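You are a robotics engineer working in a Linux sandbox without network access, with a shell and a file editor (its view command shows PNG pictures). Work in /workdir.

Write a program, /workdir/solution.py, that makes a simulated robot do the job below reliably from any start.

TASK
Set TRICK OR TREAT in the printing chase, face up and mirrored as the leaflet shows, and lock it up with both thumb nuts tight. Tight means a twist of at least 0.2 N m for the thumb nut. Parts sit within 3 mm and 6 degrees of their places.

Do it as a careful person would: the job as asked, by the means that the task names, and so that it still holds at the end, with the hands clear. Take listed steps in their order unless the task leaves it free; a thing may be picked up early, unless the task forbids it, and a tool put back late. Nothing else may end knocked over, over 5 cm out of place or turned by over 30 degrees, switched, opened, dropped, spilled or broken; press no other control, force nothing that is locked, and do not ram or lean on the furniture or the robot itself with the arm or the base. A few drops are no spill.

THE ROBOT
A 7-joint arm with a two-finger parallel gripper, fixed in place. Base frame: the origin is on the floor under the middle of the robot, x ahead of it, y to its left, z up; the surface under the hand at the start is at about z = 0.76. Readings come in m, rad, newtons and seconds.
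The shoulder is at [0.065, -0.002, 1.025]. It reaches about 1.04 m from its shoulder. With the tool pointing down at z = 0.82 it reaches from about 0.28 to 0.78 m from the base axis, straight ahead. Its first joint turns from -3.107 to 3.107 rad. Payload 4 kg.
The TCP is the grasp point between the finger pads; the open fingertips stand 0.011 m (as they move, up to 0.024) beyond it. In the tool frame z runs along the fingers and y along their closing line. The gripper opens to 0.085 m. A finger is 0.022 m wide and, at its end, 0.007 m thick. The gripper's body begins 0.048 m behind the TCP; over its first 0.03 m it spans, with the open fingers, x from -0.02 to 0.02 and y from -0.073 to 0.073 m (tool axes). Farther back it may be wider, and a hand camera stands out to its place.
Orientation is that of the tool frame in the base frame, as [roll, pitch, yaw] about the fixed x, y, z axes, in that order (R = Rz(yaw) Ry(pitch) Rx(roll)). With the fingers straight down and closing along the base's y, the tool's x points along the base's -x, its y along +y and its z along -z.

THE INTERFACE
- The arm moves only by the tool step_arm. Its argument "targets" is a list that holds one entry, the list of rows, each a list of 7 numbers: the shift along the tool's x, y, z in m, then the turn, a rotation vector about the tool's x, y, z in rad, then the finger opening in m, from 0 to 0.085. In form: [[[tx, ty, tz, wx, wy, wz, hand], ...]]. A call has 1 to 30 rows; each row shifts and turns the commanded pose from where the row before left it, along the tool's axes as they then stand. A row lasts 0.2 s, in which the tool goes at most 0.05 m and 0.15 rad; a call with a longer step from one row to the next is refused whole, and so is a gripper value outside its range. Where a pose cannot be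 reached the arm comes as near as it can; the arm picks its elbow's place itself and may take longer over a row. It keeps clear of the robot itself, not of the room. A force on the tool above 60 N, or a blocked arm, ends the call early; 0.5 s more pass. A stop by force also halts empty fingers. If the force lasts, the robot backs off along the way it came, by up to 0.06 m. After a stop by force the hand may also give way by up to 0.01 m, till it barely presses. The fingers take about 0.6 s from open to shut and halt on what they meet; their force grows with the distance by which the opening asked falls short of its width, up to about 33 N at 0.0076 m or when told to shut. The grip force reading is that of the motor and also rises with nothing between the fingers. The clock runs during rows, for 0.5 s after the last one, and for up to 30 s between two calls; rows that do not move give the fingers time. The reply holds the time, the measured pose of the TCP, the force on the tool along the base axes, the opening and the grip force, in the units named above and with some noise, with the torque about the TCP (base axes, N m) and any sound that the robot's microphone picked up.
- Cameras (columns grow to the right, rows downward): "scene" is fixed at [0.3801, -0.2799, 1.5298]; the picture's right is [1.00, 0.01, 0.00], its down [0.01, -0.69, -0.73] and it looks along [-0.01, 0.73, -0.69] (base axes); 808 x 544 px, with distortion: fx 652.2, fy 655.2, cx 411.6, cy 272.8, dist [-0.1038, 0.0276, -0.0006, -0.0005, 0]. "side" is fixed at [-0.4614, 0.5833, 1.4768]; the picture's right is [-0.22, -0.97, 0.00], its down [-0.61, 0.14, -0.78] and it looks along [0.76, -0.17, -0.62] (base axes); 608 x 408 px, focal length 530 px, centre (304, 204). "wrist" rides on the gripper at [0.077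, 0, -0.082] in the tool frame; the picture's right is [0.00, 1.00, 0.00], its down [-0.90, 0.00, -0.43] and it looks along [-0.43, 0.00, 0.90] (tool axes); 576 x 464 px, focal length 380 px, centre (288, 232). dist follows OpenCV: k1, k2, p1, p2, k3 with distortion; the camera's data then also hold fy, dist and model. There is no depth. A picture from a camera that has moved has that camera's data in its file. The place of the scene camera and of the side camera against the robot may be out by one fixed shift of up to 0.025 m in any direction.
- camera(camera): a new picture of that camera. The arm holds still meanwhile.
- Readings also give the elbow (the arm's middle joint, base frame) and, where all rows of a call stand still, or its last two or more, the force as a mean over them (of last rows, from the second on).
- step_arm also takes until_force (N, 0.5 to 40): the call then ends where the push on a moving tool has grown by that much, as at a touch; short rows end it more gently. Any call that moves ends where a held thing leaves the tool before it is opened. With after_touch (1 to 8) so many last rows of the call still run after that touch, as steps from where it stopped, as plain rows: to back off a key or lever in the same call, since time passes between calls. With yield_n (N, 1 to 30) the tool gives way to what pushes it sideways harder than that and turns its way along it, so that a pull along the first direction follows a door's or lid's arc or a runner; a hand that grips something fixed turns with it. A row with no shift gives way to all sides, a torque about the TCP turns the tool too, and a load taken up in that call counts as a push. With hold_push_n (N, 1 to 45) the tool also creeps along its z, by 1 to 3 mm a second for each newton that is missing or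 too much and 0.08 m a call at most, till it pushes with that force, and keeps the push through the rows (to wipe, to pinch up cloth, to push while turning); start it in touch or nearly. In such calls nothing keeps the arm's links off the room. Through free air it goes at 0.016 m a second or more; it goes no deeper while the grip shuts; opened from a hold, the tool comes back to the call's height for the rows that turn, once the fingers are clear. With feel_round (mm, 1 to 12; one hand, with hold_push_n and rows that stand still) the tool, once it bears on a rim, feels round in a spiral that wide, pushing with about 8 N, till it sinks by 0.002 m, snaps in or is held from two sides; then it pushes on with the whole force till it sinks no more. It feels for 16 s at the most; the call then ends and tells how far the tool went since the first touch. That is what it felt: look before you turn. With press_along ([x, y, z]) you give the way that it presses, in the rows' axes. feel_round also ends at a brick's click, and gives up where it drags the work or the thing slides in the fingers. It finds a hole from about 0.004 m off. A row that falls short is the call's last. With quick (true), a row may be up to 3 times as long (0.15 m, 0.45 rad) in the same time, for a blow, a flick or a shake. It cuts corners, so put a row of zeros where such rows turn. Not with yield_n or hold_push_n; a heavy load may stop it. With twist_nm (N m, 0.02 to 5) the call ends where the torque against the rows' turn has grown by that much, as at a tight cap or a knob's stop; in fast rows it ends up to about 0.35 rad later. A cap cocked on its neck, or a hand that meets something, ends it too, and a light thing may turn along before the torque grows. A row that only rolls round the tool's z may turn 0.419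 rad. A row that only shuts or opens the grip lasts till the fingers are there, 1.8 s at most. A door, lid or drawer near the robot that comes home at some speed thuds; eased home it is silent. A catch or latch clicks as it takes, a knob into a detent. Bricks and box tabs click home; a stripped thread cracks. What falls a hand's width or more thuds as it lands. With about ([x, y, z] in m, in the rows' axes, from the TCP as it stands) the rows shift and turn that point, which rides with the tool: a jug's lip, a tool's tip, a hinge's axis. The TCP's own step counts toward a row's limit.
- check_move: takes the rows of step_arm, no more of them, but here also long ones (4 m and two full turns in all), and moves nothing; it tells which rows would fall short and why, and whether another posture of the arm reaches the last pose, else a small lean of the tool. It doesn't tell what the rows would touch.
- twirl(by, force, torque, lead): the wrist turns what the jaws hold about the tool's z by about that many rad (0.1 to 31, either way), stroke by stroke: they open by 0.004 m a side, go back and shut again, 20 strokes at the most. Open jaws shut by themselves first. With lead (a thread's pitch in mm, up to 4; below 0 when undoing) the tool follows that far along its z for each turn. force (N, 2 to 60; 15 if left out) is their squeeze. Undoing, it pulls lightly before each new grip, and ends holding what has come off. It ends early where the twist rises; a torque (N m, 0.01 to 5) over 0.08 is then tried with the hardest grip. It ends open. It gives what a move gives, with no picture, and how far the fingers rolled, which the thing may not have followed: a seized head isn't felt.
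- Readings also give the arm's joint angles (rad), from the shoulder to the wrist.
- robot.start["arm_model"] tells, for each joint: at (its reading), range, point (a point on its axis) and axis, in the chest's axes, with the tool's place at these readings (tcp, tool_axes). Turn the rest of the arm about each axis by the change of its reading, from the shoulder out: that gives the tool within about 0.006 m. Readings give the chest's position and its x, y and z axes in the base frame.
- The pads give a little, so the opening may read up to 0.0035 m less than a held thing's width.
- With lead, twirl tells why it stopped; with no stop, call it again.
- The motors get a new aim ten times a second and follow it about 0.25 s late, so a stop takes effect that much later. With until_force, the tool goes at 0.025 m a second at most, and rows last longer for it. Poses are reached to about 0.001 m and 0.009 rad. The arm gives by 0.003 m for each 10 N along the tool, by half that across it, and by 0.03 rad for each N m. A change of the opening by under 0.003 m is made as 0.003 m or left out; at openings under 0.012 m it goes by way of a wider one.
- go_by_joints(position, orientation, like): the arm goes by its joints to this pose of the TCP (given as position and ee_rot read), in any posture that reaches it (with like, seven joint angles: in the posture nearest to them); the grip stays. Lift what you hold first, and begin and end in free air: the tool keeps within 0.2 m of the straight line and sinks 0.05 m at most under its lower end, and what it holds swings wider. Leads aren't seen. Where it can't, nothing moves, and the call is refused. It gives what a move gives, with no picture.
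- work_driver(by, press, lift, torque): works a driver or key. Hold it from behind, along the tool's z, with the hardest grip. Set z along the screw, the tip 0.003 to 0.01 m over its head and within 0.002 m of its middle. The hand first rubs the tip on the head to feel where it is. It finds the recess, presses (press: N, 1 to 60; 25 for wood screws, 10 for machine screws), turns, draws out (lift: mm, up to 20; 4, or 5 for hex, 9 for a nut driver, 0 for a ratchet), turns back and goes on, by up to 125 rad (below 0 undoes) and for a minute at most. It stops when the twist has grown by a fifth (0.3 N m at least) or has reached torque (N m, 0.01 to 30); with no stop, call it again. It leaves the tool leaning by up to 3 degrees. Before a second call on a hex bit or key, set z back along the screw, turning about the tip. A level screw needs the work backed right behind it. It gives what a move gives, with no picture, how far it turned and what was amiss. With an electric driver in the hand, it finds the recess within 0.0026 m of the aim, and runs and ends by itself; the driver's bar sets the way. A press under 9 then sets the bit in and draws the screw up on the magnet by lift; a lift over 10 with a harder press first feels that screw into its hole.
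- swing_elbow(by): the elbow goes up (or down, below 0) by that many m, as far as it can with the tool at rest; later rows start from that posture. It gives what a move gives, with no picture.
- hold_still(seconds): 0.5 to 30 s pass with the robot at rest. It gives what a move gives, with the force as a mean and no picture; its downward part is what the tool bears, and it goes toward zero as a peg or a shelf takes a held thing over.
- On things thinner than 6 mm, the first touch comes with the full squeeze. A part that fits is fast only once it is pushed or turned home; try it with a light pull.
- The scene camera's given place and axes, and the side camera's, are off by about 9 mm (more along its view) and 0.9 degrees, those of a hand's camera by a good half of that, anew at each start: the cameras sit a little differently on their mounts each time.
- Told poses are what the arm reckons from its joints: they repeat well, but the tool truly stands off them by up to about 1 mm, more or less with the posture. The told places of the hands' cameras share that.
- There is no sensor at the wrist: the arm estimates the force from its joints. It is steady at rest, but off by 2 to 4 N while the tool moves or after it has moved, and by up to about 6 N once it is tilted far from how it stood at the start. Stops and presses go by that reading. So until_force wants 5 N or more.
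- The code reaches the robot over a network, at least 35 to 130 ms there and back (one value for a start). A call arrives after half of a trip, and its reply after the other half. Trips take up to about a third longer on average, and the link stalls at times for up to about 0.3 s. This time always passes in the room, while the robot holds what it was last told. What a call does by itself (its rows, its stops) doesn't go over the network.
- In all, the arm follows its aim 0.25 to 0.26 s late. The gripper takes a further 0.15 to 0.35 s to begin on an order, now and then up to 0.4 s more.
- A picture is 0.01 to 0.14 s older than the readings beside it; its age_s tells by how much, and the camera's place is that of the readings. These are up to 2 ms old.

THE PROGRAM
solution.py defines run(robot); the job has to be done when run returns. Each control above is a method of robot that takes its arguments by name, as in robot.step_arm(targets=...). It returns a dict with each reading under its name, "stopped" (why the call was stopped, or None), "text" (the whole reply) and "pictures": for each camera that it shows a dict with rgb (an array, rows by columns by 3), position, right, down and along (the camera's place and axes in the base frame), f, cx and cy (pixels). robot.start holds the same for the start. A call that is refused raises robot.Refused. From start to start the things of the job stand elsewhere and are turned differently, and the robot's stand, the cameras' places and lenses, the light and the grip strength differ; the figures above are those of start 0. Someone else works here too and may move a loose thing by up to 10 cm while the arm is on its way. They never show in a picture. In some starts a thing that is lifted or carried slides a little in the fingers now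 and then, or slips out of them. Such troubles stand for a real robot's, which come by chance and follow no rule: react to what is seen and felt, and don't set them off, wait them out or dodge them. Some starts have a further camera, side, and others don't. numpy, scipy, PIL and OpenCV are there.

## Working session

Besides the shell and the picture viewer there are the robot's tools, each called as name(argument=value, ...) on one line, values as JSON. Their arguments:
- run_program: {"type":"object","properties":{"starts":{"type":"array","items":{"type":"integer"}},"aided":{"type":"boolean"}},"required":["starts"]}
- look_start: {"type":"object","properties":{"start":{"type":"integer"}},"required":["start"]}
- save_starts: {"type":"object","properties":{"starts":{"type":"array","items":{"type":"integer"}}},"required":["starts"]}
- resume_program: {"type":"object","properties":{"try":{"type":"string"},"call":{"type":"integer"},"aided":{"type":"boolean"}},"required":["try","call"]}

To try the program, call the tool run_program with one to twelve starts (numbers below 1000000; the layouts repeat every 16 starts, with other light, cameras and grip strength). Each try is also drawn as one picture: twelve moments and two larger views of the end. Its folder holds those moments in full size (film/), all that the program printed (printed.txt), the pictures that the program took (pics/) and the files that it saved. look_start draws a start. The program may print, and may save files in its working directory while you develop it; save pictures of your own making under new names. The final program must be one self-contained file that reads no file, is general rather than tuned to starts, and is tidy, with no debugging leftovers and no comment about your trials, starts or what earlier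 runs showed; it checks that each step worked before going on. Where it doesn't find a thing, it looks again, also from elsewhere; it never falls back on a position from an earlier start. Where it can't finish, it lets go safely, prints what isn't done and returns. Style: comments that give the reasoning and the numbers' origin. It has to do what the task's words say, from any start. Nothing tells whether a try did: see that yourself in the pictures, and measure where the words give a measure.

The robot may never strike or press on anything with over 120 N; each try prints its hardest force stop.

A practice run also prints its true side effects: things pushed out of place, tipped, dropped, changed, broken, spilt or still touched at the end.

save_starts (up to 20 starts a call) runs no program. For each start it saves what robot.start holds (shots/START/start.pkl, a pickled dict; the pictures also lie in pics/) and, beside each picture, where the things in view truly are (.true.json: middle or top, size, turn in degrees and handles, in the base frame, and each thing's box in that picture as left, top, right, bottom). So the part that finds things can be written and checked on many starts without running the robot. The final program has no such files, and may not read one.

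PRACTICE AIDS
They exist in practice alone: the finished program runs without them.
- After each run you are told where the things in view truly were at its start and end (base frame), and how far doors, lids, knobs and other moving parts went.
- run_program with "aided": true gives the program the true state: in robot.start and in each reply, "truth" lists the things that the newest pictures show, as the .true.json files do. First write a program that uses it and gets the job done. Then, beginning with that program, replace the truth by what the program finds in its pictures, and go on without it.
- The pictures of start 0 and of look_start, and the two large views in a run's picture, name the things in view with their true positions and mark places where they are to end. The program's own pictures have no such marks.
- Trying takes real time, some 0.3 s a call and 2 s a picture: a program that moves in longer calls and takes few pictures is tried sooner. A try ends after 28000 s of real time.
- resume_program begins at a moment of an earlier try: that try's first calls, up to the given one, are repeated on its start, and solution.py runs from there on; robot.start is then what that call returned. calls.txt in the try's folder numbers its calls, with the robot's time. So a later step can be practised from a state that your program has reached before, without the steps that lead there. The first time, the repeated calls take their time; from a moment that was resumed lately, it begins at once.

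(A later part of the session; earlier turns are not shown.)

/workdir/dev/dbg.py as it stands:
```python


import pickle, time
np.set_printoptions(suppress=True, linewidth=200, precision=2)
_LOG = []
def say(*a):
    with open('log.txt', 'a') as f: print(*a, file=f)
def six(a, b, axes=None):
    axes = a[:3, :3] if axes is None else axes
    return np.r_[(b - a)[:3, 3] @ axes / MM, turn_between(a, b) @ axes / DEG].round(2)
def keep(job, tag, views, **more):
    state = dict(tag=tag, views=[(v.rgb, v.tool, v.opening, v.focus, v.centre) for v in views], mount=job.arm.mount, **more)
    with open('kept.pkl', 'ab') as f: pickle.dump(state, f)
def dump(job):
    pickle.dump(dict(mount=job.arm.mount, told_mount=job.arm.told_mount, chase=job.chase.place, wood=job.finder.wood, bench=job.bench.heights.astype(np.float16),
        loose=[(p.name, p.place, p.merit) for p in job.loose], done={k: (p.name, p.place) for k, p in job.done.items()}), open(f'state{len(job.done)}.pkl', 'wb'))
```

View /workdir/view/a.png

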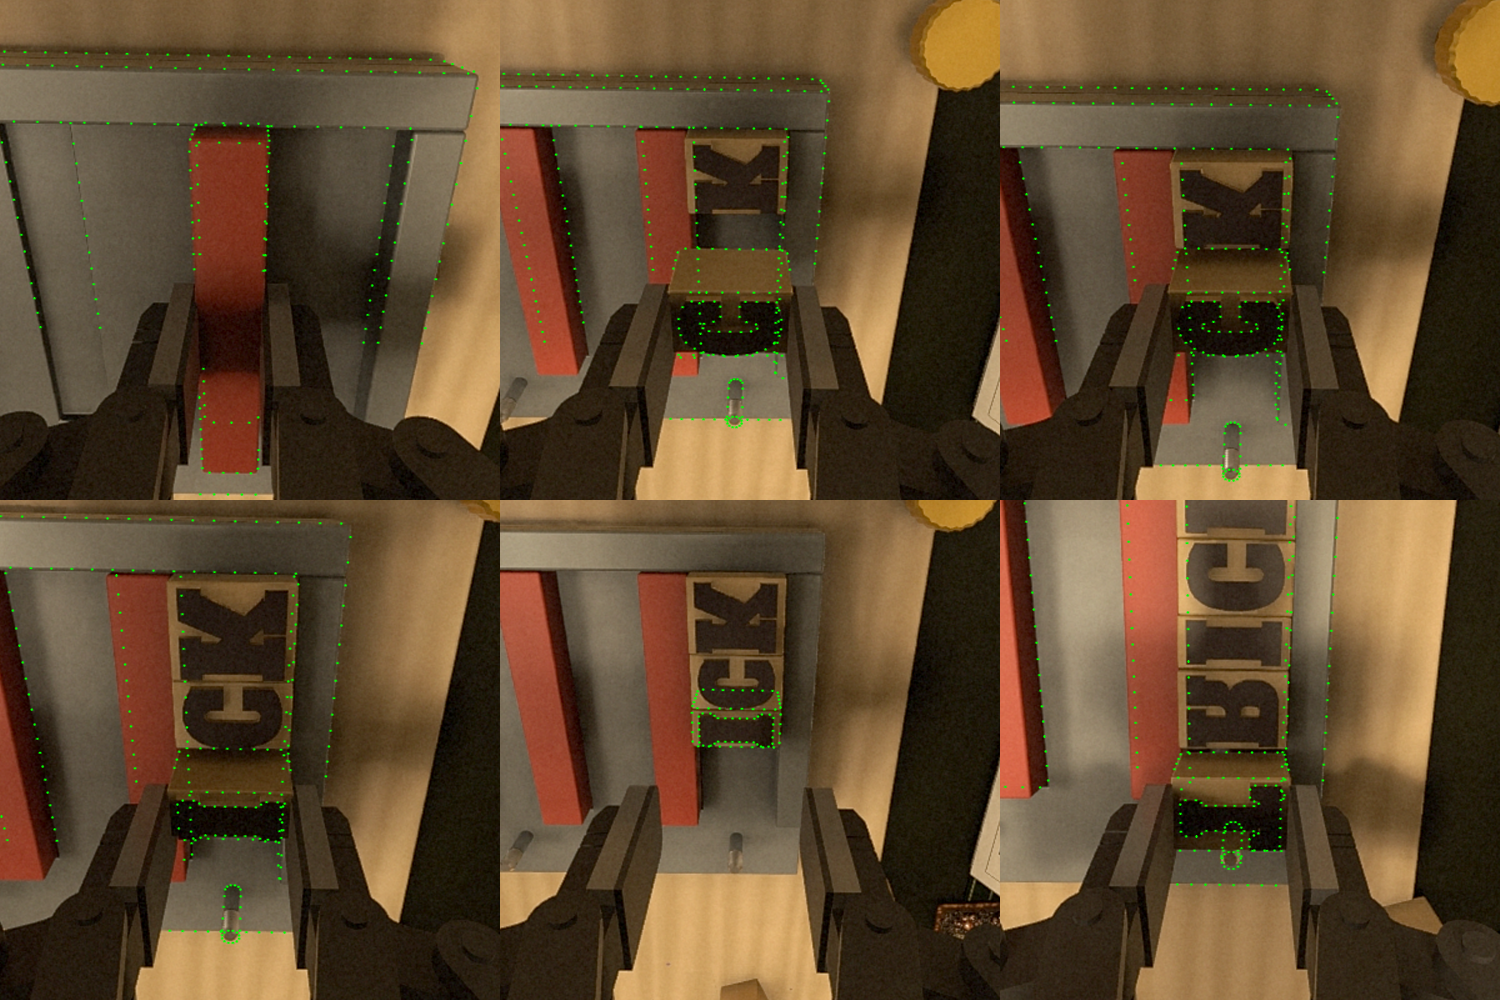

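```bash
cd /workdir && wc -l src/*.py && cat mk.sh && cat src/a_head.py src/b_arm.py
```

```text
  106 src/a_head.py
  203 src/b_arm.py
  238 src/c_shapes.py
  346 src/d_vision.py
  139 src/e_bench.py
  169 src/f_parts.py
  184 src/g_plan.py
  292 src/h_job.py
 1677 total
#!/bin/sh
# usage: mk.sh [extra files]   (FINAL=1 strips the #DBG lines)
if [ -n "$FINAL" ]; then cat src/*.py | grep -v '#DBG' > solution.py; else cat src/*.py dev/dbg.py "$@" > solution.py; fi
python3 -c "import ast;ast.parse(open('solution.py').read())"
"""Set TRICK OR TREAT in the chase and lock it up.

The leaflet's order is followed: spacing bars, three rows of type, lock bar, thumb nuts.

How it works
  * The wrist camera is calibrated on the fingers, then surveys the bench. Stereo gives a cloud
    of obstacles, and the parts are found by fitting their known shapes to the pictures.
  * A part that can't go straight to its place (tipped over, far out, hemmed in) is first
    carried to a clear spot on the board, and turned upright there.
  * Above its place, the held part and the chase are measured in one picture, so that errors of
    the camera and the arm cancel, and so does any sliding in the fingers.
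  * Each placing is checked in a new picture, and the whole forme before it is locked.

Lengths are in metres and angles in radians. A pose is a 4 x 4 matrix in the base frame. Sizes of
the parts and of the hand were measured in close wrist and scene pictures.
"""
import dataclasses
import functools
import itertools

import cv2
import numpy as np
from scipy import ndimage, sparse
from scipy.spatial import ConvexHull, cKDTree
from scipy.spatial.transform import Rotation

MM = 1e-3
DEG = np.pi / 180
X, Y, Z = np.eye(3)


# ---------------------------------------------------------------------------------- geometry

def pose(rotation=None, position=None):
    out = np.eye(4)
    if rotation is not None:
        out[:3, :3] = rotation
    if position is not None:
        out[:3, 3] = position
    return out


def turn(vector):
    """Rotation matrix (or matrices) of a rotation vector."""
    return Rotation.from_rotvec(vector).as_matrix()


def turn_between(a, b):
    """Rotation vector, in the base's axes, that takes pose a's orientation to b's."""
    return Rotation.from_matrix(b[:3, :3] @ a[:3, :3].T).as_rotvec()


def inverse(t):
    return pose(t[:3, :3].T, -t[:3, :3].T @ t[:3, 3])


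def apply(t, points):
    return np.asarray(points) @ t[:3, :3].T + t[:3, 3]


def shifted(t, by):
    return pose(t[:3, :3], t[:3, 3] + by)


def nudged(t, step):
    """Pose t shifted by step[:3] and turned about its own origin by step[3:]."""
    return pose(turn(step[3:]) @ t[:3, :3], t[:3, 3] + step[:3])


def unit(v):
    v = np.asarray(v, float)
    return v / (np.linalg.norm(v, axis=-1, keepdims=True) + 1e-12)


def norm(v):
    return np.linalg.norm(v, axis=-1)


def angle(a, b):
    return np.arccos(np.clip(np.sum(unit(a) * unit(b), axis=-1), -1, 1))


def swing_onto(a, b):
    """The smallest rotation that takes direction a to direction b."""
    axis = np.cross(a, b)
    if norm(axis) < 1e-9:
        axis = np.cross(a, X if abs(a[0]) < 0.9 else Y)
    return turn(unit(axis) * angle(a, b))


def grid(*axes):
    return np.stack(np.meshgrid(*axes, indexing="ij"), -1).reshape(-1, len(axes))


def span(low, high, step):
    """Evenly spaced values from low to high, about a step apart."""
    return np.linspace(low, high, int(round((high - low) / step)) + 1)


def line(a, b, step):
    """Poses on the straight way from a (left out) to b, at most a step and 0.1 rad apart."""
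    whole = np.r_[(b - a)[:3, 3], turn_between(a, b)]
    count = int(max(1, np.ceil(norm(whole[:3]) / step), np.ceil(norm(whole[3:]) / 0.1)))
    return np.array([nudged(a, whole * (k + 1) / count) for k in range(count)])


# ---------------------------------------------------------------------------------- the robot

OPEN = 0.085
# The wrist camera's place in the tool frame, by design. Its true place is found on each run.
MOUNT = pose(turn([-0.34757, -0.34830, 1.54304]), [0.0768, 0, -0.0812])


class Failed(Exception):
    """A step didn't work. The caller may try it another way."""


def fingertip(opening):
    """How far the fingertips stand beyond the TCP. They swing on an arc as the jaws shut."""
    return np.interp(opening / MM, [12.4, 20.5, 30.4, 40.3, 55.2, 70.4, 85.3],
                     [24.26, 24.09, 23.46, 22.41, 19.9, 16.25, 10.91]) * MM


def hand_boxes(opening):
    """Boxes (low corner, high corner) in the tool frame that enclose the hand.

    The first two are the fingertips, and the first six the whole fingers.
    """
    half, tip = opening / 2 / MM, fingertip(opening) / MM
    boxes = []
    for wide, thick, back, front in ((11, 7, tip - 12, tip), (11, 14, tip - 38, tip - 12),
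                                     (20, 32, -60, tip - 38)):
        boxes += [[(-wide, half, back), (wide, half + thick, front)],
                  [(-wide, -half - thick, back), (wide, -half, front)]]
    boxes += [[(-20, -73, -100), (20, 73, -48)],      # palm and linkage
              [(-45, -45, -360), (45, 45, -95)],      # wrist
              [(-63, -19, -115), (-20, 19, -73)],     # box on the palm's back
              [(20, -18, -118), (105, 18, -72)],      # camera
              [(30, -46, -162), (88, 46, -128)]]      # white housing above it
    return np.array(boxes) * MM


class Kinematics:
    """The arm's model, solved in closed form for elbow-up postures (third joint at zero)."""

    def __init__(self, start):
        model = start["arm_model"]
        self.at, self.limits = np.array(model["at"]), np.array(model["range"])
        chest = pose(np.array(start["chest axes"]).T, start["chest position"])
        self.points = apply(chest, model["point"])
        self.axes = unit(np.array(model["axis"]) @ chest[:3, :3].T)
        self.tool = chest @ pose(np.array(model["tool_axes"]).T, model["tcp"])
        # With all joints at zero the arm points straight up, which lays out its lengths.
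        links = [t[0] for t in self.links(np.zeros((1, 7)))]
        points = np.array([apply(t, p) for t, p in zip(links, self.points)])
        self.upright = links[-1] @ self.tool
        self.shoulder = np.r_[points[0, :2], points[1, 2]]
        self.upper, self.fore, self.hand = np.diff([*points[1::2, 2], self.upright[2, 3]])
        self.aside = self.shoulder[1] - self.upright[1, 3]

    def links(self, joints):
        total = np.tile(np.eye(4), (len(joints), 1, 1))
        for change, point, axis in zip((joints - self.at).T, self.points, self.axes):
            step = np.tile(np.eye(4), (len(joints), 1, 1))
            step[:, :3, :3] = turn(change[:, None] * axis)
            step[:, :3, 3] = point - step[:, :3, :3] @ point
            total = total @ step
            yield total

    def forward(self, joints):
        return list(self.links(joints))[-1] @ self.tool

    def solve(self, poses):
        """Joint angles for each pose, and how far (rad) they keep from trouble: < 0 is too near."""
        poses = np.reshape(poses, (-1, 4, 4))
        wrist = poses[:, :3, 3] - self.hand * poses[:, :3, 2] - self.shoulder
        out = np.sqrt(np.maximum(norm(wrist[:, :2]) ** 2 - self.aside ** 2, 1e-6))
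        q = np.zeros((len(poses), 7))
        q[:, 0] = np.arctan2(wrist[:, 1], wrist[:, 0]) + np.arctan2(self.aside, out)
        q[:, 3] = np.arccos(np.clip((out ** 2 + wrist[:, 2] ** 2 - self.upper ** 2 - self.fore ** 2)
                                    / (2 * self.upper * self.fore), -1, 1))
        q[:, 1] = np.arctan2(out, wrist[:, 2]) - np.arctan2(
            self.fore * np.sin(q[:, 3]), self.upper + self.fore * np.cos(q[:, 3]))
        forearm = turn(q[:, :1] * Z) @ turn((q[:, 1:2] + q[:, 3:4]) * Y)
        rest = forearm.transpose(0, 2, 1) @ poses[:, :3, :3] @ self.upright[:3, :3].T
        q[:, 4] = -np.arctan2(rest[:, 1, 2], rest[:, 0, 2])
        q[:, 5] = np.arccos(np.clip(rest[:, 2, 2], -1, 1))
        q[:, 6] = -np.arctan2(rest[:, 2, 1], -rest[:, 2, 0])
        room = np.minimum(q - self.limits[:, 0], self.limits[:, 1] - q).min(1) - 0.08
        # A straight elbow or a straight wrist is singular, and so is a wrist over the base.
        return q, np.minimum.reduce([room, q[:, 3] - 0.4, q[:, 5] - 0.3, 5 * (out - 0.15)])


class Arm:
    """Moves the tool to poses, and takes wrist pictures."""

    def __init__(self, robot):
        self.robot = robot
        self.model = Kinematics(robot.start)
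        # The camera's told place is a little truer than the TCP's reading. This is the difference
        # at the last picture; all poses outside this class are in the camera's terms.
        self.offset = np.zeros(3)
        self.opening = OPEN
        self.gripped = None                           # the width of what is in the fingers
        self.note(robot.start)
        self.aim = self.told
        # The camera may be told as standing a little farther along its own axis.
        told_eye = apply(inverse(self.told @ MOUNT), robot.start["pictures"]["wrist"]["position"])
        self.mount = self.told_mount = MOUNT @ pose(position=told_eye * Z)

    def note(self, reply):
        self.reply = reply
        self.told = pose(Rotation.from_euler("xyz", reply["ee_rot"]).as_matrix(), reply["position"])
        self.joints = np.array(reply["joint angles"])
        self.force = np.array(reply["ft_force"])
        self.width = reply["grip_width"]

    @property
    def tool(self):
        return shifted(self.told, self.offset)

    @property
    def target(self):
        return shifted(self.aim, self.offset)

    def call(self, control, **arguments):
        try:
            self.note(getattr(self.robot, control)(**arguments))
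        except self.robot.Refused as refusal:
            raise Failed(f"{control} was refused: {refusal}") from None
        if self.reply["stopped"]: say("   stop", control, self.reply["stopped"], self.force) #DBG
        if self.gripped and self.width < self.gripped - 0.006:
            self.gripped, self.aim = None, self.told
            raise Failed("the part slipped out of the fingers")
        return self.reply["stopped"]

    def rows(self, rows, **stops):
        return self.call("step_arm", targets=[[[*map(float, row), float(self.opening)]
                                               for row in rows]], **stops)

    def follow(self, poses, rest=1, **stops):
        """Go through poses, one a row. Returns why the arm stopped short, or None."""
        rows = []
        for goal in poses:
            goal = shifted(goal, -self.offset)
            rows.append(np.r_[(goal - self.aim)[:3, 3] @ self.aim[:3, :3],
                              turn_between(self.aim, goal) @ self.aim[:3, :3]])
            self.aim = goal
        rows += [np.zeros(6)] * rest
        stopped = None
        while rows and not stopped:
            stopped, rows = self.rows(rows[:30], **stops), rows[30:]
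        if not stopped and norm((self.told - self.aim)[:3, 3]) > 0.008:
            stopped = "fell short"
        if stopped:
            self.aim = self.told
        return stopped

    def move(self, goal, step=0.02, **options):
        return self.follow(line(self.target, goal, step), **options)

    def nudge(self, goal):
        """Take up part of what friction in the joints keeps the tool from a goal."""
        error = np.r_[(goal - self.tool)[:3, 3], turn_between(self.tool, goal)]
        return self.follow([nudged(self.target, 0.8 * error)])

    def swing(self, goal):
        """Go to a nearby pose by the joints, which puts the elbow back in its place."""
        goal = shifted(goal, -self.offset)
        stopped = self.call("go_by_joints", position=goal[:3, 3].tolist(),
                            orientation=Rotation.from_matrix(goal[:3, :3]).as_euler("xyz").tolist(),
                            like=self.model.solve(goal)[0][0].tolist())
        self.aim = self.told if stopped else goal
        if stopped:
            raise Failed(f"the arm was stopped on its way: {stopped}")

    def run(self, path):
        """Follow a long path in pieces. Left alone, the elbow drifts and joints hit their ends."""
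        for piece in np.array_split(path, 1 + len(path) // 16):
            stopped = self.follow(piece)
            if stopped and norm(self.force) > 20:
                raise Failed(f"the arm was stopped on its way: {stopped}")
            if stopped or np.abs(self.joints - self.model.solve(piece[-1])[0]).max() > 0.25:
                self.swing(piece[-1])

    def grip(self, opening):
        self.opening = float(np.clip(opening, 0, OPEN))
        self.rows([np.zeros(6)] * 2)

    def grasp(self, width):
        """Shut the fingers with their whole force, which takes 7.6 mm of overlap."""
        self.grip(width - 0.01)
        self.rows([np.zeros(6)] * 2)
        if not -0.005 < self.width - width < 0.004:
            raise Failed(f"the fingers shut to {self.width / MM:.0f} mm, not {width / MM:.0f}")
        self.gripped = width

    def release(self, opening):
        self.gripped = None
        self.grip(opening)
        self.rows([np.zeros(6)] * 2)

    def picture(self):
        picture = self.robot.camera(camera="wrist")["pictures"]["wrist"]
        view = View(picture, self.told_mount, self.mount, self.width)
        self.offset = view.tool[:3, 3] - self.told[:3, 3]
        return view
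```

```bash
cd /workdir && cat src/c_shapes.py src/d_vision.py
```

```text
# ---------------------------------------------------------------------------------- shapes

WOOD, INK, RED, BRASS, STEEL = range(5)


def rectangle(x0, x1, y0, y1):
    return [(x0, y0), (x1, y0), (x1, y1), (x0, y1)]


def circle(x, y, radius, corners=24):
    t = np.arange(corners) * 2 * np.pi / corners
    return np.c_[x + radius * np.cos(t), y + radius * np.sin(t)]


def mirrored(half, flip=(-1, 1)):
    return list(half) + [tuple(np.multiply(p, flip)) for p in half[::-1]]


def inside(outline, points):
    outline = np.array(outline, np.float32)
    return np.array([cv2.pointPolygonTest(outline, (float(x), float(y)), True) for x, y in points])


def middles(length, step):
    """Fractions of a length at the middles of equal pieces, each about a step long."""
    count = max(1, int(round(length / step)))
    return (np.arange(count) + 0.5) / count


class Shape:
    """What a thing looks like and the room it takes, in its own frame. It is built in mm.

    edges:   rows of point, direction, the normals of the two faces that meet there, and style
    patches: rows of point, normal and colour
    solids:  convex pieces, as their corners
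    """
    SHARP, ROUND, INKED = range(3)

    def __init__(self, step):
        self.step, self.edges, self.patches, self.solids = step, [], [], []

    def edge(self, a, b, one, other, style=SHARP, step=None):
        a, b = np.array(a, float), np.array(b, float)
        for t in middles(norm(b - a), step or self.step):
            self.edges.append(np.r_[(a + t * (b - a)) * MM, unit(b - a), one, other, style])

    def loop(self, outline, z, style=SHARP, step=None, facing=Z):
        for a, b in zip(outline, np.roll(outline, -1, 0)):
            if norm(a - b) > 0.5:
                self.edge([*a, z], [*b, z], facing, facing, style, step)

    def patch(self, point, normal, colour):
        self.patches.append(np.r_[np.multiply(point, MM), normal, colour])

    def prism(self, outline, low, high, colour, top=True):
        """An upright prism on a convex outline that runs anticlockwise."""
        outline = np.array(outline, float)
        after = np.roll(outline, -1, 0)
        normals = unit(np.cross(np.c_[after - outline, np.zeros(len(outline))], Z))
        style = self.ROUND if len(outline) > 4 else self.SHARP
        for a, b, normal, before in zip(outline, after, normals, np.roll(normals, 1, 0)):
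            self.edge([*a, low], [*b, low], normal, -Z)
            self.edge([*a, high], [*b, high], normal, Z)
            self.edge([*a, low], [*a, high], normal, before, style)
            for s, t in grid(middles(norm(b - a), 2 * self.step), middles(high - low, 2 * self.step)):
                self.patch([*(a + s * (b - a)), low + t * (high - low)], normal, colour)
        size = np.ptp(outline, axis=0)
        face = outline.min(0) + size * grid(*[middles(s, 1.4 * self.step) for s in size])
        for x, y in face[inside(outline, face) > 1]:
            self.patch([x, y, low], -Z, colour)
            if top:
                self.patch([x, y, high], Z, colour)
        self.solids.append(np.array([[*p, z] for z in (low, high) for p in outline]) * MM)
        return self

    def done(self):
        self.edges, self.patches = np.array(self.edges), np.array(self.patches)
        self.planes = [np.unique(ConvexHull(s).equations.round(7), axis=0) for s in self.solids]
        # Where two pieces join flush there is no edge to see.
        point, one, other = self.edges[:, :3], self.edges[:, 6:9] * 1e-4, self.edges[:, 9:12] * 1e-4
        flush = (self.holds(point + one - other) | self.holds(point + other - one)) \
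            & ~self.holds(point + one + other) & (norm(one - other) > 1e-4)
        self.edges = self.edges[~flush]
        self.corners = np.vstack(self.solids)
        self.middle = (self.corners.min(0) + self.corners.max(0)) / 2
        self.radius = norm(self.corners - self.middle).max()
        return self

    def gap(self, points):
        """About how far points are outside the thing; below zero they are in it."""
        return np.min([(points @ p[:, :3].T + p[:, 3]).max(-1) for p in self.planes], axis=0)

    def holds(self, points):
        return self.gap(points) < 0

    def hides(self, points, eyes):
        """Whether the thing is in the way between points and eyes (arrays that broadcast)."""
        hidden = False
        for planes in self.planes:
            here = points @ planes[:, :3].T + planes[:, 3] + 0.2 * MM
            there = eyes @ planes[:, :3].T + planes[:, 3]
            crossing = here / (here - there + 1e-12)
            enters = np.where(there < here, crossing, 0).max(-1)
            leaves = np.where(there < here, 1, crossing).min(-1)
            hidden = hidden | (np.maximum(enters, 0) < leaves)
        return hidden

    def shows(self, eyes):
        """Which edges and which patches can be seen from each eye (in the thing's frame)."""
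        eyes = eyes[:, None]
        sight = unit(eyes - self.edges[:, :3])
        one, other = (np.sum(sight * self.edges[:, k:k + 3], -1) for k in (6, 9))
        style = self.edges[:, 12]
        edges = np.where(style == self.ROUND, one * other < 0,
                         np.maximum(one, other) > np.where(style == self.INKED, 0.3, 0.05))
        facing = np.sum(unit(eyes - self.patches[:, :3]) * self.patches[:, 3:6], -1)
        facing[facing < 0.3] = 0
        if len(self.solids) > 1:
            edges &= ~self.hides(self.edges[:, :3], eyes)
            facing *= ~self.hides(self.patches[:, :3], eyes)
        return edges, facing


def box_skin(low, high, step):
    """Points all over a box."""
    points = grid(*[span(a, b, min(step, b - a)) for a, b in zip(low, high)])
    return points[(np.isclose(points, low) | np.isclose(points, high)).any(1)]


# The type as it is seen from above, traced from close pictures (mm): the block's width, the
# outline of the inked face, and its holes.
GLYPHS = {
    "K": (24, [(-10.8, 12.5), (10.8, 12.5), (10.8, 7.3), (9.3, 7.3), (9.3, -7.3), (10.8, -7.3),
               (10.8, -12.5), (0.7, -12.5), (0.7, -7.3), (1.9, -7.3), (1.9, -3.3), (0.9, -2.9),
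               (-3.4, -12.5), (-10.8, -12.5), (-10.8, -7.3), (-9, -7.1), (-4.8, 2.6), (-9.2, 7.3),
               (-10.8, 7.3)],
          [(-2.1, 7.2), (1.9, 7.2), (1.9, 3.1)]),
    "C": (19, mirrored([(8.3, 0), (7.4, 5.6), (5.2, 9.8), (2.6, 11.8), (-1.4, 12.5), (-5, 12),
                        (-8.3, 10.3), (-8.3, 2.3), (-2.5, 2.3), (-2.4, 5.6), (-1.2, 6.9),
                        (0.1, 6.2), (0.5, 4)], (1, -1))),
    "I": (14, mirrored([(5.85, 12.5), (5.85, 7.3), (4.3, 7.3), (4.3, -7.3), (5.85, -7.3),
                        (5.85, -12.5)])),
    "R": (22, [(9.85, 12.5), (9.85, 7.3), (8.6, 7.3), (8.6, -7.3), (9.85, -7.3), (9.85, -12.5),
               (-9.85, -12.5), (-9.85, -7.3), (-8.7, -7.2), (-8.5, -3.5), (-7.8, -1.9),
               (-6.3, -0.9), (-7.9, 0.9), (-8.7, 3.5), (-8.6, 7.6), (-7.5, 10.1), (-5.8, 11.7),
               (-3.2, 12.5)],
          [(1.3, 6.9), (1.3, 2.1), (-0.6, 2.3), (-1.4, 3.5), (-1.4, 5.7), (-0.6, 6.8)],
          [(1.3, -2.3), (1.3, -7.2), (-1.4, -7.3), (-1.4, -3.6), (-0.6, -2.5)]),
    "T": (20, mirrored([(8.8, 12.5), (8.8, 4.8), (4.6, 4.8), (4.6, 7), (3.4, 7), (3.4, -7.3),
                        (4.9, -7.3), (4.9, -12.5)])),
    "O": (23, mirrored(mirrored([(0, 12.5), (3.4, 12.1), (6.4, 10.4), (8.7, 7.2), (10, 3.2),
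                                 (10.3, 0)], (1, -1))),
          mirrored(mirrored([(0, 6.9), (1.2, 6.5), (1.8, 5.2)], (1, -1)))),
    "A": (21, mirrored([(4.3, 12.5), (8.2, -7.2), (9.3, -7.3), (9.3, -12.5)]),
          mirrored([(0, 5.3), (1.1, -1.3)]), mirrored([(1.7, -4.7), (2, -7.2)])),
    "E": (16, [(6.8, 12.5), (6.8, 7.3), (5.7, 7.3), (5.7, -7.3), (6.8, -7.3), (6.8, -12.5),
               (-6.8, -12.5), (-6.8, -2.3), (-2.3, -2.3), (-2.3, -7.1), (0, -7.1), (0, -1.7),
               (-1.8, -1.6), (-1.8, 2), (0, 2.2), (0, 7.1), (-2.3, 7.1), (-2.3, 2.8), (-6.8, 2.8),
               (-6.8, 12.5)]),
    "pumpkin": (25, [(-2.2, 6.5), (-2.9, 12), (0, 12.5), (1.4, 6.4)] + mirrored(
        [(4.5, 6.5), (7.5, 5.2), (10, 2), (11.3, -2.7), (10.4, -7), (7.8, -10.6), (4.8, -11.9),
         (2.6, -11.7), (0, -12.4)]),
        [(4.3, 2.9), (2.2, -1.5), (6.4, -1.5)], [(-4.3, 2.9), (-2.2, -1.5), (-6.4, -1.5)],
        mirrored([(1.2, -7.3), (1.3, -6.1), (4, -5.7), (6.5, -4.7), (5.2, -7.3), (2.8, -8.9),
                  (0, -9.4)])),
    "bat": (29, mirrored([(0, 5.2), (1.6, 7.5), (2, 2.3), (3.2, 2.6), (7.4, 7.3), (13.3, -0.4),
                          (9.9, -0.6), (8.2, -5.2), (5.3, -3.5), (3.3, -7), (1.7, -6), (0, -7.5)])),
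}
# A block is 30 mm long. Its body is 21.3 mm high, and the inked face stands 2 mm above that.
BODY, FACE = 21.3, 23.3


def block_shape(width, *outlines):
    shape = Shape(4).prism(rectangle(-width / 2, width / 2, -15, 15), 0, BODY, WOOD, top=False)
    for k, outline in enumerate(outlines):
        outline = np.array(outline, float)
        if (cv2.contourArea(outline.astype(np.float32), True) > 0) != (k == 0):
            outline = outline[::-1]                    # so that the ink is always on the left
        shape.loop(outline, FACE, Shape.INKED, 2.5)
    face = grid(span(0.8 - width / 2, width / 2 - 0.8, 2), span(-14, 14, 2))
    depth = np.min([inside(o, face) * (-1 if k else 1) for k, o in enumerate(outlines)], axis=0)
    for (x, y), d in zip(face, depth):
        if abs(d) > 0.6:
            shape.patch([x, y, FACE if d > 0 else BODY + 1], Z, INK if d > 0 else WOOD)
    return shape.done()


# The chase's frame has its origin on the floor, in the middle of the closed wall, with x along the
# rows towards the studs. These are mm.
STUD_X, STUD_Y, STUD_TOP = 115.3, 46.45, 20
GROOVE_Y, GROOVE_DEPTH = 23.4, 2.5


def chase_shape():
    shape = Shape(5).prism(rectangle(-11.5, 136.4, -74, 74), -10, 0, STEEL)
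    shape.prism(rectangle(-11.5, 0, -74, 74), 0, 12, STEEL)
    for side in (1, -1):
        shape.prism(rectangle(0, 100, *sorted((side * 62.4, side * 74))), 0, 12, STEEL)
        shape.prism(circle(STUD_X, side * STUD_Y, 3, 12), 0, STUD_TOP, STEEL)
        shape.loop(np.array(rectangle(0.7, 100.9, side * 14.8, side * 32)), 0)
    return shape.done()


def lock_shape():
    shape = Shape(4).prism(rectangle(-14, 14, -61, 61), 0, 12, STEEL)
    for side in (1, -1):
        shape.loop(circle(0, side * STUD_Y, 3.5, 12), 12)
    return shape.prism(rectangle(-7, 7, -12, 12), 12, 26, INK).done()


def nut_shape():
    shape = Shape(3).prism(circle(0, 0, 7), 0, 15.5, BRASS)
    shape.loop(circle(0, 0, 3.3, 18), 0, facing=-Z)
    return shape.prism(circle(0, 0, 12.8), 15.5, 25.7, BRASS).done()


def finger_shape(opening):
    """The edges of the two fingertips that the wrist camera sees well, in the tool frame."""
    shape, half, tip = Shape(2), opening / 2 / MM, fingertip(opening) / MM
    for side in (1, -1):
        inner, seam, outer = side * (half - 0.06), side * (half + 1.49), side * (half + 6.58)
        for a, b in (((10.88, seam, -36), (10.88, seam, -5)), ((10.88, outer, -36), (10.88, outer, -5)),
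                     ((-10.88, inner, -20), (-10.88, inner, -5)), ((-6, inner, 0), (6, inner, 0)),
                     ((10.88, seam, -37.35), (10.88, outer, -37.35)),
                     ((10.88, seam, -3.17), (10.88, outer, -3.17))):
            shape.edge(a + tip * Z, b + tip * Z, X, X)
    return np.array(shape.edges)


SHAPES = {name: block_shape(*glyph) for name, glyph in GLYPHS.items()}
SHAPES["bar"] = Shape(4).prism(rectangle(-49.5, 49.5, -8, 8), 0, 15, RED).done()
SHAPES["lock"] = lock_shape()
SHAPES["nut"] = nut_shape()
TWO_WAY = ("bar", "lock", "I", "O")                   # alike after half a turn
CHASE = SHAPES["chase"] = chase_shape()
# The chase is fixed on a board. The board's frame has its origin under its middle, on the table.
BOARD_HALF, BOARD_TOP = np.array([370, 115]) * MM, 6 * MM
CHASE_ON_BOARD = pose(position=np.array([-64.4, 0, 16.2]) * MM)
# ---------------------------------------------------------------------------------- seeing

def sample(image, pixels, interpolation=cv2.INTER_LINEAR):
    flat = np.clip(pixels, -1e4, 1e4).astype(np.float32).reshape(len(pixels), -1, 2)
    return cv2.remap(image, flat, None, interpolation).reshape(pixels.shape[:-1] + image.shape[2:])


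def tone_of(rgb):
    """Square roots even out the grain between light and dark."""
    return cv2.GaussianBlur(16 * np.sqrt(rgb.astype(np.float32) + 4), (0, 0), 0.6)


class View:
    """A wrist picture and where it was taken from."""

    def __init__(self, picture, told_mount, mount, opening):
        axes = np.array([picture["right"], picture["down"], picture["along"]]).T
        self.tool = pose(Rotation.from_matrix(axes).as_matrix(), picture["position"]) \
            @ inverse(told_mount)
        self.rgb, self.opening = picture["rgb"], opening
        self.focus, self.centre = picture["f"], np.array([picture["cx"], picture["cy"]])
        self.tone = tone_of(self.rgb)
        self.mount_at(mount)

    def mount_at(self, mount):
        self.camera = self.tool @ mount
        self.eye = self.camera[:3, 3]
        self.free = np.zeros(self.rgb.shape[:2], np.uint8)     # 1 where no finger is in the way
        self.free[4:-4, 4:-4] = 1
        for box in hand_boxes(self.opening)[:6] + np.array([[-0.7 * MM], [0.7 * MM]]):
            corners = self.project(apply(self.tool, grid(*box.T))).astype(np.int32)
            cv2.fillConvexPoly(self.free, cv2.convexHull(corners), 0)

    def project(self, points):
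        local = (points - self.eye) @ self.camera[:3, :3]
        return local[..., :2] / np.maximum(local[..., 2:], 0.01) * self.focus + self.centre

    def rays(self, pixels):
        """Directions through pixels, one unit long along the camera's axis."""
        flat = (pixels - self.centre) / self.focus
        return flat @ self.camera[:3, :2].T + self.camera[:3, 2]

    def sees(self, points):
        return sample(self.free, self.project(points), cv2.INTER_NEAREST) > 0

    def across(self, points, along):
        """Pixels of points on edges, and the edges' normals in the picture (to their right)."""
        pixels = self.project(points)
        way = unit(self.project(points + along * 1e-4) - pixels)
        return pixels, way[..., ::-1] * [-1, 1]

    def misses(self, place, edges, reach):
        """Look across each edge, so many pixels either way, for its match in the picture.

        Returns the points, by how many pixels each misses, the pixels that it gains for each
        metre that it moves, and the match's weight.
        """
        points = apply(place, edges[:, :3])
        pixels, normal = self.across(points, edges[:, 3:6] @ place[:3, :3].T)
        steps = np.arange(-reach - 1, reach + 1.01, 0.5)
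        strip = steps[:, None, None] * normal[:, None, None] \
            + np.array([[-1.2], [0], [1.2]]) * (normal[:, ::-1] * [1, -1])[:, None, None]
        profile = sample(self.tone, pixels[:, None, None] + strip, cv2.INTER_CUBIC).mean(2)
        change = profile[:, 2:] - profile[:, :-2]
        slope = norm(change)
        # From ink to wood the picture always gets warmer, even where the ink shines.
        slope[(edges[:, 12:] == Shape.INKED) & (change @ [1, 0, -0.7] < 0)] = 0
        before, middle, after, steps = slope[:, :-2], slope[:, 1:-1], slope[:, 2:], steps[2:-2]
        merit = ((middle >= after) & (middle > before)) * np.minimum(middle, 20) \
            * np.exp(-(steps / reach) ** 2)
        best = np.arange(len(edges)), merit.argmax(1)
        before, middle, after = before[best], middle[best], after[best]
        miss = steps[best[1]] + 0.25 * (before - after) / (before - 2 * middle + after - 1e-6)
        weight = (merit[best] > 0) * np.clip((middle - 2.5) / 8, 0, 1)
        local = (points - self.eye) @ self.camera[:3, :3]
        gain = np.c_[normal, -np.sum(normal * local[:, :2], 1) / local[:, 2]] / local[:, 2:]
        return points, np.clip(miss, -reach, reach), self.focus * gain @ self.camera[:3, :3].T, weight


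def levers(points, gain, origin):
    """How matches respond to a shift, and to a turn about an origin."""
    return np.c_[gain, np.cross(points - origin, gain)]


def robust_step(jacobian, miss, weight, reach, stiffness, pull):
    """Least squares with a prior, in which matches that disagree with the rest fade out."""
    step = np.zeros(jacobian.shape[1])
    for _ in range(4):
        w = weight / (1 + ((miss - jacobian @ step) / (reach / 3.5)) ** 2)
        step = np.linalg.solve(jacobian.T @ (jacobian * w[:, None]) + stiffness,
                               jacobian.T @ (w * miss) + stiffness @ pull)
    return step


def in_sight(shape, place, view, others=()):
    """Which edges a view shows of a thing, and how squarely it sees each patch (0 if not at all)."""
    edges, facing = (a[0] for a in shape.shows(apply(inverse(place), view.eye[None])))
    points = apply(place, np.r_[shape.edges[:, :3], shape.patches[:, :3]])
    clear = view.sees(points)
    middle = apply(place, shape.middle)
    for other, there in others:
        centre = apply(there, other.middle)
        if norm(np.cross(centre - middle, unit(view.eye - middle))) < shape.radius + other.radius:
            back = inverse(there)
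            clear &= ~other.hides(apply(back, points), apply(back, view.eye))
    return edges & clear[:len(edges)], facing * clear[len(edges):]


def fit(shape, place, views, others=(), reaches=(4, 3, 2, 1.5), slack=(0.01, 0.3), axes=np.eye(3)):
    """Slide a shape's edges onto those in the pictures, and return its pose.

    slack is how far (m, rad) the first pose may be out: two numbers, or six along given axes.
    """
    frame = np.kron(np.eye(2), axes)
    stiffness = frame @ np.diag(np.repeat(slack, 6 // len(slack)) ** -2.0) @ frame.T
    centred = pose(position=shape.middle)
    first = place @ centred
    for k, reach in enumerate(reaches):
        if k % 2 == 0:
            shown = [(v, shape.edges[in_sight(shape, place, v, others)[0]]) for v in views]
        found = [view.misses(place, edges, reach) for view, edges in shown if len(edges)]
        if not found:
            break
        points, miss, gain, weight = (np.concatenate(a) for a in zip(*found))
        now = place @ centred
        step = robust_step(levers(points, gain, now[:3, 3]), miss, weight, reach, stiffness,
                           np.r_[(first - now)[:3, 3], turn_between(now, first)])
        place = nudged(now, step) @ inverse(centred)
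    return place


def mount_from_fingers(views):
    """A first place for the camera: the shift within 18 mm that best lays the fingers on theirs."""
    shifts = grid(*[span(-0.018, 0.018, 0.0012)] * 3)
    total = np.zeros(len(shifts))
    for view in views:
        view.mount_at(MOUNT)
        edges = finger_shape(view.opening)
        points = apply(view.tool, edges[:, :3] - shifts[:, None])
        pixels, normal = view.across(points, edges[:, 3:6] @ view.tool[:3, :3].T)
        total += np.sum(sample(grain_of(view.tone, 1.5), pixels) * doubled(normal), (1, 2))
    return shifted(MOUNT, shifts[total.argmax()])


def calibrate(views, mount, chase=None):
    """Refine the camera's place on the hand, from the fingers and, if given, the chase too.

    The fingers tie the camera to the pads. The chase, seen from many sides, fixes its turn.
    """
    stiffness = np.diag(np.repeat([0.005, 0.01, 0.01, 0.02], 3) ** -2.0)
    for reach in (4, 3, 3, 2, 2, 1.5, 1.5):
        rows = []
        for view in views:
            view.mount_at(mount)
            things = [(view.tool, finger_shape(view.opening), 0)]
            if chase is not None:
                things.append((chase, CHASE.edges[in_sight(CHASE, chase, view)[0]], 1))
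            for place, edges, loose in things:
                if len(edges):
                    points, miss, gain, weight = view.misses(place, edges, reach)
                    by_camera = -levers(points, gain, view.eye) @ np.kron(np.eye(2), view.tool[:3, :3])
                    rows.append((np.c_[by_camera, loose * levers(points, gain, place[:3, 3])],
                                 miss, weight))
        step = robust_step(*(np.concatenate(a) for a in zip(*rows)), reach, stiffness, np.zeros(12))
        mount = nudged(mount, step[:6])
        if chase is not None:
            chase = nudged(chase, step[6:])
    for view in views:
        view.mount_at(mount)
    return mount, chase


def doubled(direction):
    """A direction at twice its angle, so that opposite ways become the same."""
    u, v = direction[..., 0], direction[..., 1]
    return np.stack([u * u - v * v, 2 * u * v], -1)


def grain_of(tone, blur):
    """The edges' normals at twice their angle: one unit long on a clear edge, nought on a flat."""
    u, v = (cv2.Sobel(tone, cv2.CV_32F, *way, scale=1 / 8) for way in ((1, 0), (0, 1)))
    tensor = cv2.GaussianBlur(np.dstack([(u * u).sum(2), (v * v).sum(2), (u * v).sum(2)]),
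                              (0, 0), blur)
    uu, vv, uv = np.moveaxis(tensor, 2, 0)
    return np.dstack([uu - vv, 2 * uv]) / (uu + vv + 30)[..., None]


def colours_of(rgb, wood):
    """How much (-1 to 1) each pixel looks like wood, ink, red paint, brass and steel.

    Colours are taken as log ratios to the board's, which removes the light's strength and cast.
    The borders lie between the clusters that these materials make in wrist pictures.
    """
    light, green, blue = np.moveaxis(np.log((rgb + 6.0) / (wood + 6)), -1, 0)
    red, yellow = light - green, green - blue
    warm = (light + 2.2 * yellow + 0.78) / 0.4
    lit = (light + 1.6) / 0.3
    brass = np.minimum.reduce([(yellow + np.maximum(light, 0) - 0.3) / 0.15, (0.4 - red) / 0.1, lit])
    glare = np.minimum((blue - 0.4) / 0.1, 0.6)
    return np.clip(np.stack([
        np.minimum.reduce([warm, (0.35 - red) / 0.1, (0.65 - yellow) / 0.15, lit]),
        -warm,
        np.minimum((red - 0.4 * np.maximum(yellow, 0) - 0.25) / 0.1, lit),
        np.maximum(brass, glare),
        np.minimum(np.maximum((-0.1 - yellow) / 0.1, -0.3), lit)], -1), -1, 1).astype(np.float32)


def features(view, middle, half, scale, wood, blur):
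    """Colours and grain of a square cut from a view; all nought where the view is blocked."""
    size = (2 * half + 1,) * 2
    warp = np.c_[np.eye(2) * scale, half - scale * middle]
    rgb = view.rgb if scale > 0.8 else cv2.GaussianBlur(view.rgb, (0, 0), 0.4 / scale)
    rgb = cv2.warpAffine(rgb, warp, size, borderMode=cv2.BORDER_REPLICATE)
    free = cv2.warpAffine(view.free, warp, size, flags=cv2.INTER_NEAREST)
    return np.dstack([colours_of(rgb, wood), grain_of(tone_of(rgb), blur)]) * free[..., None]


def standing(shape, rotations):
    """Poses with these rotations in which a shape rests on z = 0, its middle over the origin."""
    poses = np.tile(np.eye(4), (len(rotations), 1, 1))
    poses[:, :3, :3] = rotations
    poses[:, :2, 3] = -(rotations @ shape.middle)[:, :2]
    poses[:, 2, 3] = -(rotations[:, 2] @ shape.corners.T).min(1)
    return poses


def search(shape, rotations, spots, views, wood, keep=3):
    """Try a shape in every rotation, resting on every spot. Returns the best (score, pose)s."""
    poses = standing(shape, rotations)
    centre = spots.mean(0)
    poses[:, :3, 3] += centre
    lift = shape.middle[2] * Z
    scores = np.zeros((len(poses), len(spots)), np.float32)
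    for view in views:
        middle = view.project(centre + lift)
        scale = min(1, 30 * norm(view.eye - centre) / (shape.radius * view.focus))
        edges, facing = shape.shows(np.einsum("ni,nij->nj", view.eye - poses[:, :3, 3], poses[:, :3, :3]))
        pixels, normal = view.across(carried(poses, shape.edges[:, :3]),
                                     shape.edges[:, 3:6] @ rotations.transpose(0, 2, 1))
        grain = doubled(normal) / np.maximum(edges.sum(1), 1)[:, None, None]
        facing /= facing.sum(1, keepdims=True) + 1e-6
        e, p = np.nonzero(edges), np.nonzero(facing)
        pixels = np.r_[pixels[e], pixels[e], view.project(carried(poses, shape.patches[:, :3]))[p]]
        channel = np.r_[np.repeat([5, 6], len(e[0])), shape.patches[p[1], 6].astype(int)]
        pixels = np.rint((pixels - middle) * scale).astype(int)
        shifts = np.rint((view.project(spots + lift) - middle) * scale).astype(int)
        half = int(np.abs(pixels).max() + np.abs(shifts).max())
        if half > 400:
            continue
        cut = features(view, middle, half, scale, wood, 1.2)
        stride = np.array([1, 2 * half + 1]) * cut.shape[2]
        index = (pixels + half) @ stride + channel
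        used = np.bincount(index, minlength=cut.size) > 0
        template = sparse.csr_matrix(
            (np.r_[grain[e].T.ravel(), 0.6 * facing[p]].astype(np.float32),
             (np.r_[e[0], e[0], p[0]], (np.cumsum(used) - 1)[index])), (len(poses), used.sum()))
        scores += template @ cut.ravel()[np.flatnonzero(used)[:, None] + shifts @ stride]
    best, found = scores.argmax(1), []
    for k in np.argsort(-scores.max(1)):
        if all(norm(turn_between(poses[k], other)) > 0.5 for _, other in found):
            found.append((scores[k, best[k]] / len(views), shifted(poses[k], spots[best[k]] - centre)))
            if len(found) == keep:
                break
    return found


def agreement(shape, place, views, wood, others=()):
    """How well (up to 1) pictures bear out a pose: by edges, by colours, and how much was seen."""
    total, count = np.zeros(2), np.zeros(2)
    for view in views:
        edges, facing = in_sight(shape, place, view, others)
        if edges.sum() < 5 or facing.sum() < 1:
            continue
        edges = shape.edges[edges]
        _, miss, _, weight = view.misses(place, edges, 2)
        pixels = view.project(apply(place, shape.patches[facing > 0, :3]))
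        colours = colours_of(sample(view.rgb, pixels[None]), wood)[0]
        colours = colours[np.arange(len(pixels)), shape.patches[facing > 0, 6].astype(int)]
        total += weight @ np.exp(-(miss / 0.9) ** 2), colours @ facing[facing > 0]
        count += len(edges), facing.sum()
    return (*(total / np.maximum(count, 1)), count[0] / len(shape.edges))


def sweep(view, neighbours, floor, ceiling):
    """Surface points of one view: for each textured patch, the height at which others match it."""
    # A straight edge matches all along itself, so it takes two views that lie in different ways.
    ways = [unit((v.eye - view.eye) * [1, 1, 0]) for v in neighbours]
    pairs = [(a, b) for a, b in itertools.combinations(range(len(ways)), 2)
             if abs(ways[a] @ ways[b]) < 0.9]
    if not pairs:
        return np.zeros((0, 3))

    def halved(v):
        grey = cv2.resize(v.tone[..., 1:].mean(2), None, fx=0.5, fy=0.5, interpolation=cv2.INTER_AREA)
        return grey - 128, cv2.erode(v.free, np.ones((9, 9)))[::2, ::2].copy()

    def mean(image):
        return cv2.blur(image, (5, 5))

    grey, free = halved(view)
    average = mean(grey)
    variance = mean(grey * grey) - average ** 2
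    chosen = (variance > 20) & (free > 0)
    others = [(v, *halved(v)) for v in neighbours]
    size = grey.shape[::-1]
    frame = grid([0, size[0]], [0, size[1]]).astype(np.float32) * 0.5 + np.float32(size) / 4
    rays = view.rays(2 * frame + 0.5)
    # Levels evenly spaced in 1 / depth move the picture by the same 0.7 pixels each.
    levels = view.eye[2] - 1 / span(1 / (view.eye[2] - floor), 1 / (view.eye[2] - ceiling), 0.035)
    merit = np.zeros((len(levels), chosen.sum()), np.float32)
    for k, level in enumerate(levels):
        corners = view.eye + rays * (level - view.eye[2]) / rays[:, 2:]
        matches = []
        for other, image, unblocked in others:
            warp = cv2.getPerspectiveTransform(
                (other.project(corners).astype(np.float32) - 0.5) / 2, frame)
            image = cv2.warpPerspective(image, warp, size)
            seen = cv2.warpPerspective(unblocked, warp, size, flags=cv2.INTER_NEAREST)[chosen]
            level_mean = mean(image)[chosen]
            spread = mean(image * image)[chosen] - level_mean ** 2
            matches.append(seen * (mean(image * grey)[chosen] - level_mean * average[chosen])
                           / np.sqrt((variance[chosen] + 1) * (np.abs(spread) + 1)))
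        merit[k] = np.max([np.minimum(matches[a], matches[b]) for a, b in pairs], axis=0)
    best = merit.argmax(0)
    rival = np.where(np.abs(np.arange(len(levels))[:, None] - best) > 4, merit, -1).max(0)
    good = (merit.max(0) > 0.72) & (merit.max(0) > rival + 0.08) & (best > 0) & (best < len(levels) - 1)
    rays = view.rays(2 * np.argwhere(chosen)[good, ::-1] + 0.5)
    return view.eye + rays * (levels[best[good], None] - view.eye[2]) / rays[:, 2:]


def stereo(views, table):
    """Points on surfaces up to 90 mm above the table, each found from two views at least."""
    clouds = []
    for view in views:
        others = sorted((v for v in views if norm(v.eye - view.eye) > 0.03),
                        key=lambda v: norm((v.eye - view.eye) * [1, 1, 2]))[:5]
        clouds.append(sweep(view, others, table - 0.012, table + 0.09))
    points = np.vstack(clouds)
    source = np.repeat(np.arange(len(views)), [len(c) for c in clouds])
    kept = np.zeros(len(points), bool)
    for k in np.unique(source):
        near = cKDTree(points[source != k]).query(points[source == k], 3, distance_upper_bound=0.003)[0]
        kept[source == k] = np.isfinite(near[:, 2])
    return points[kept]
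```

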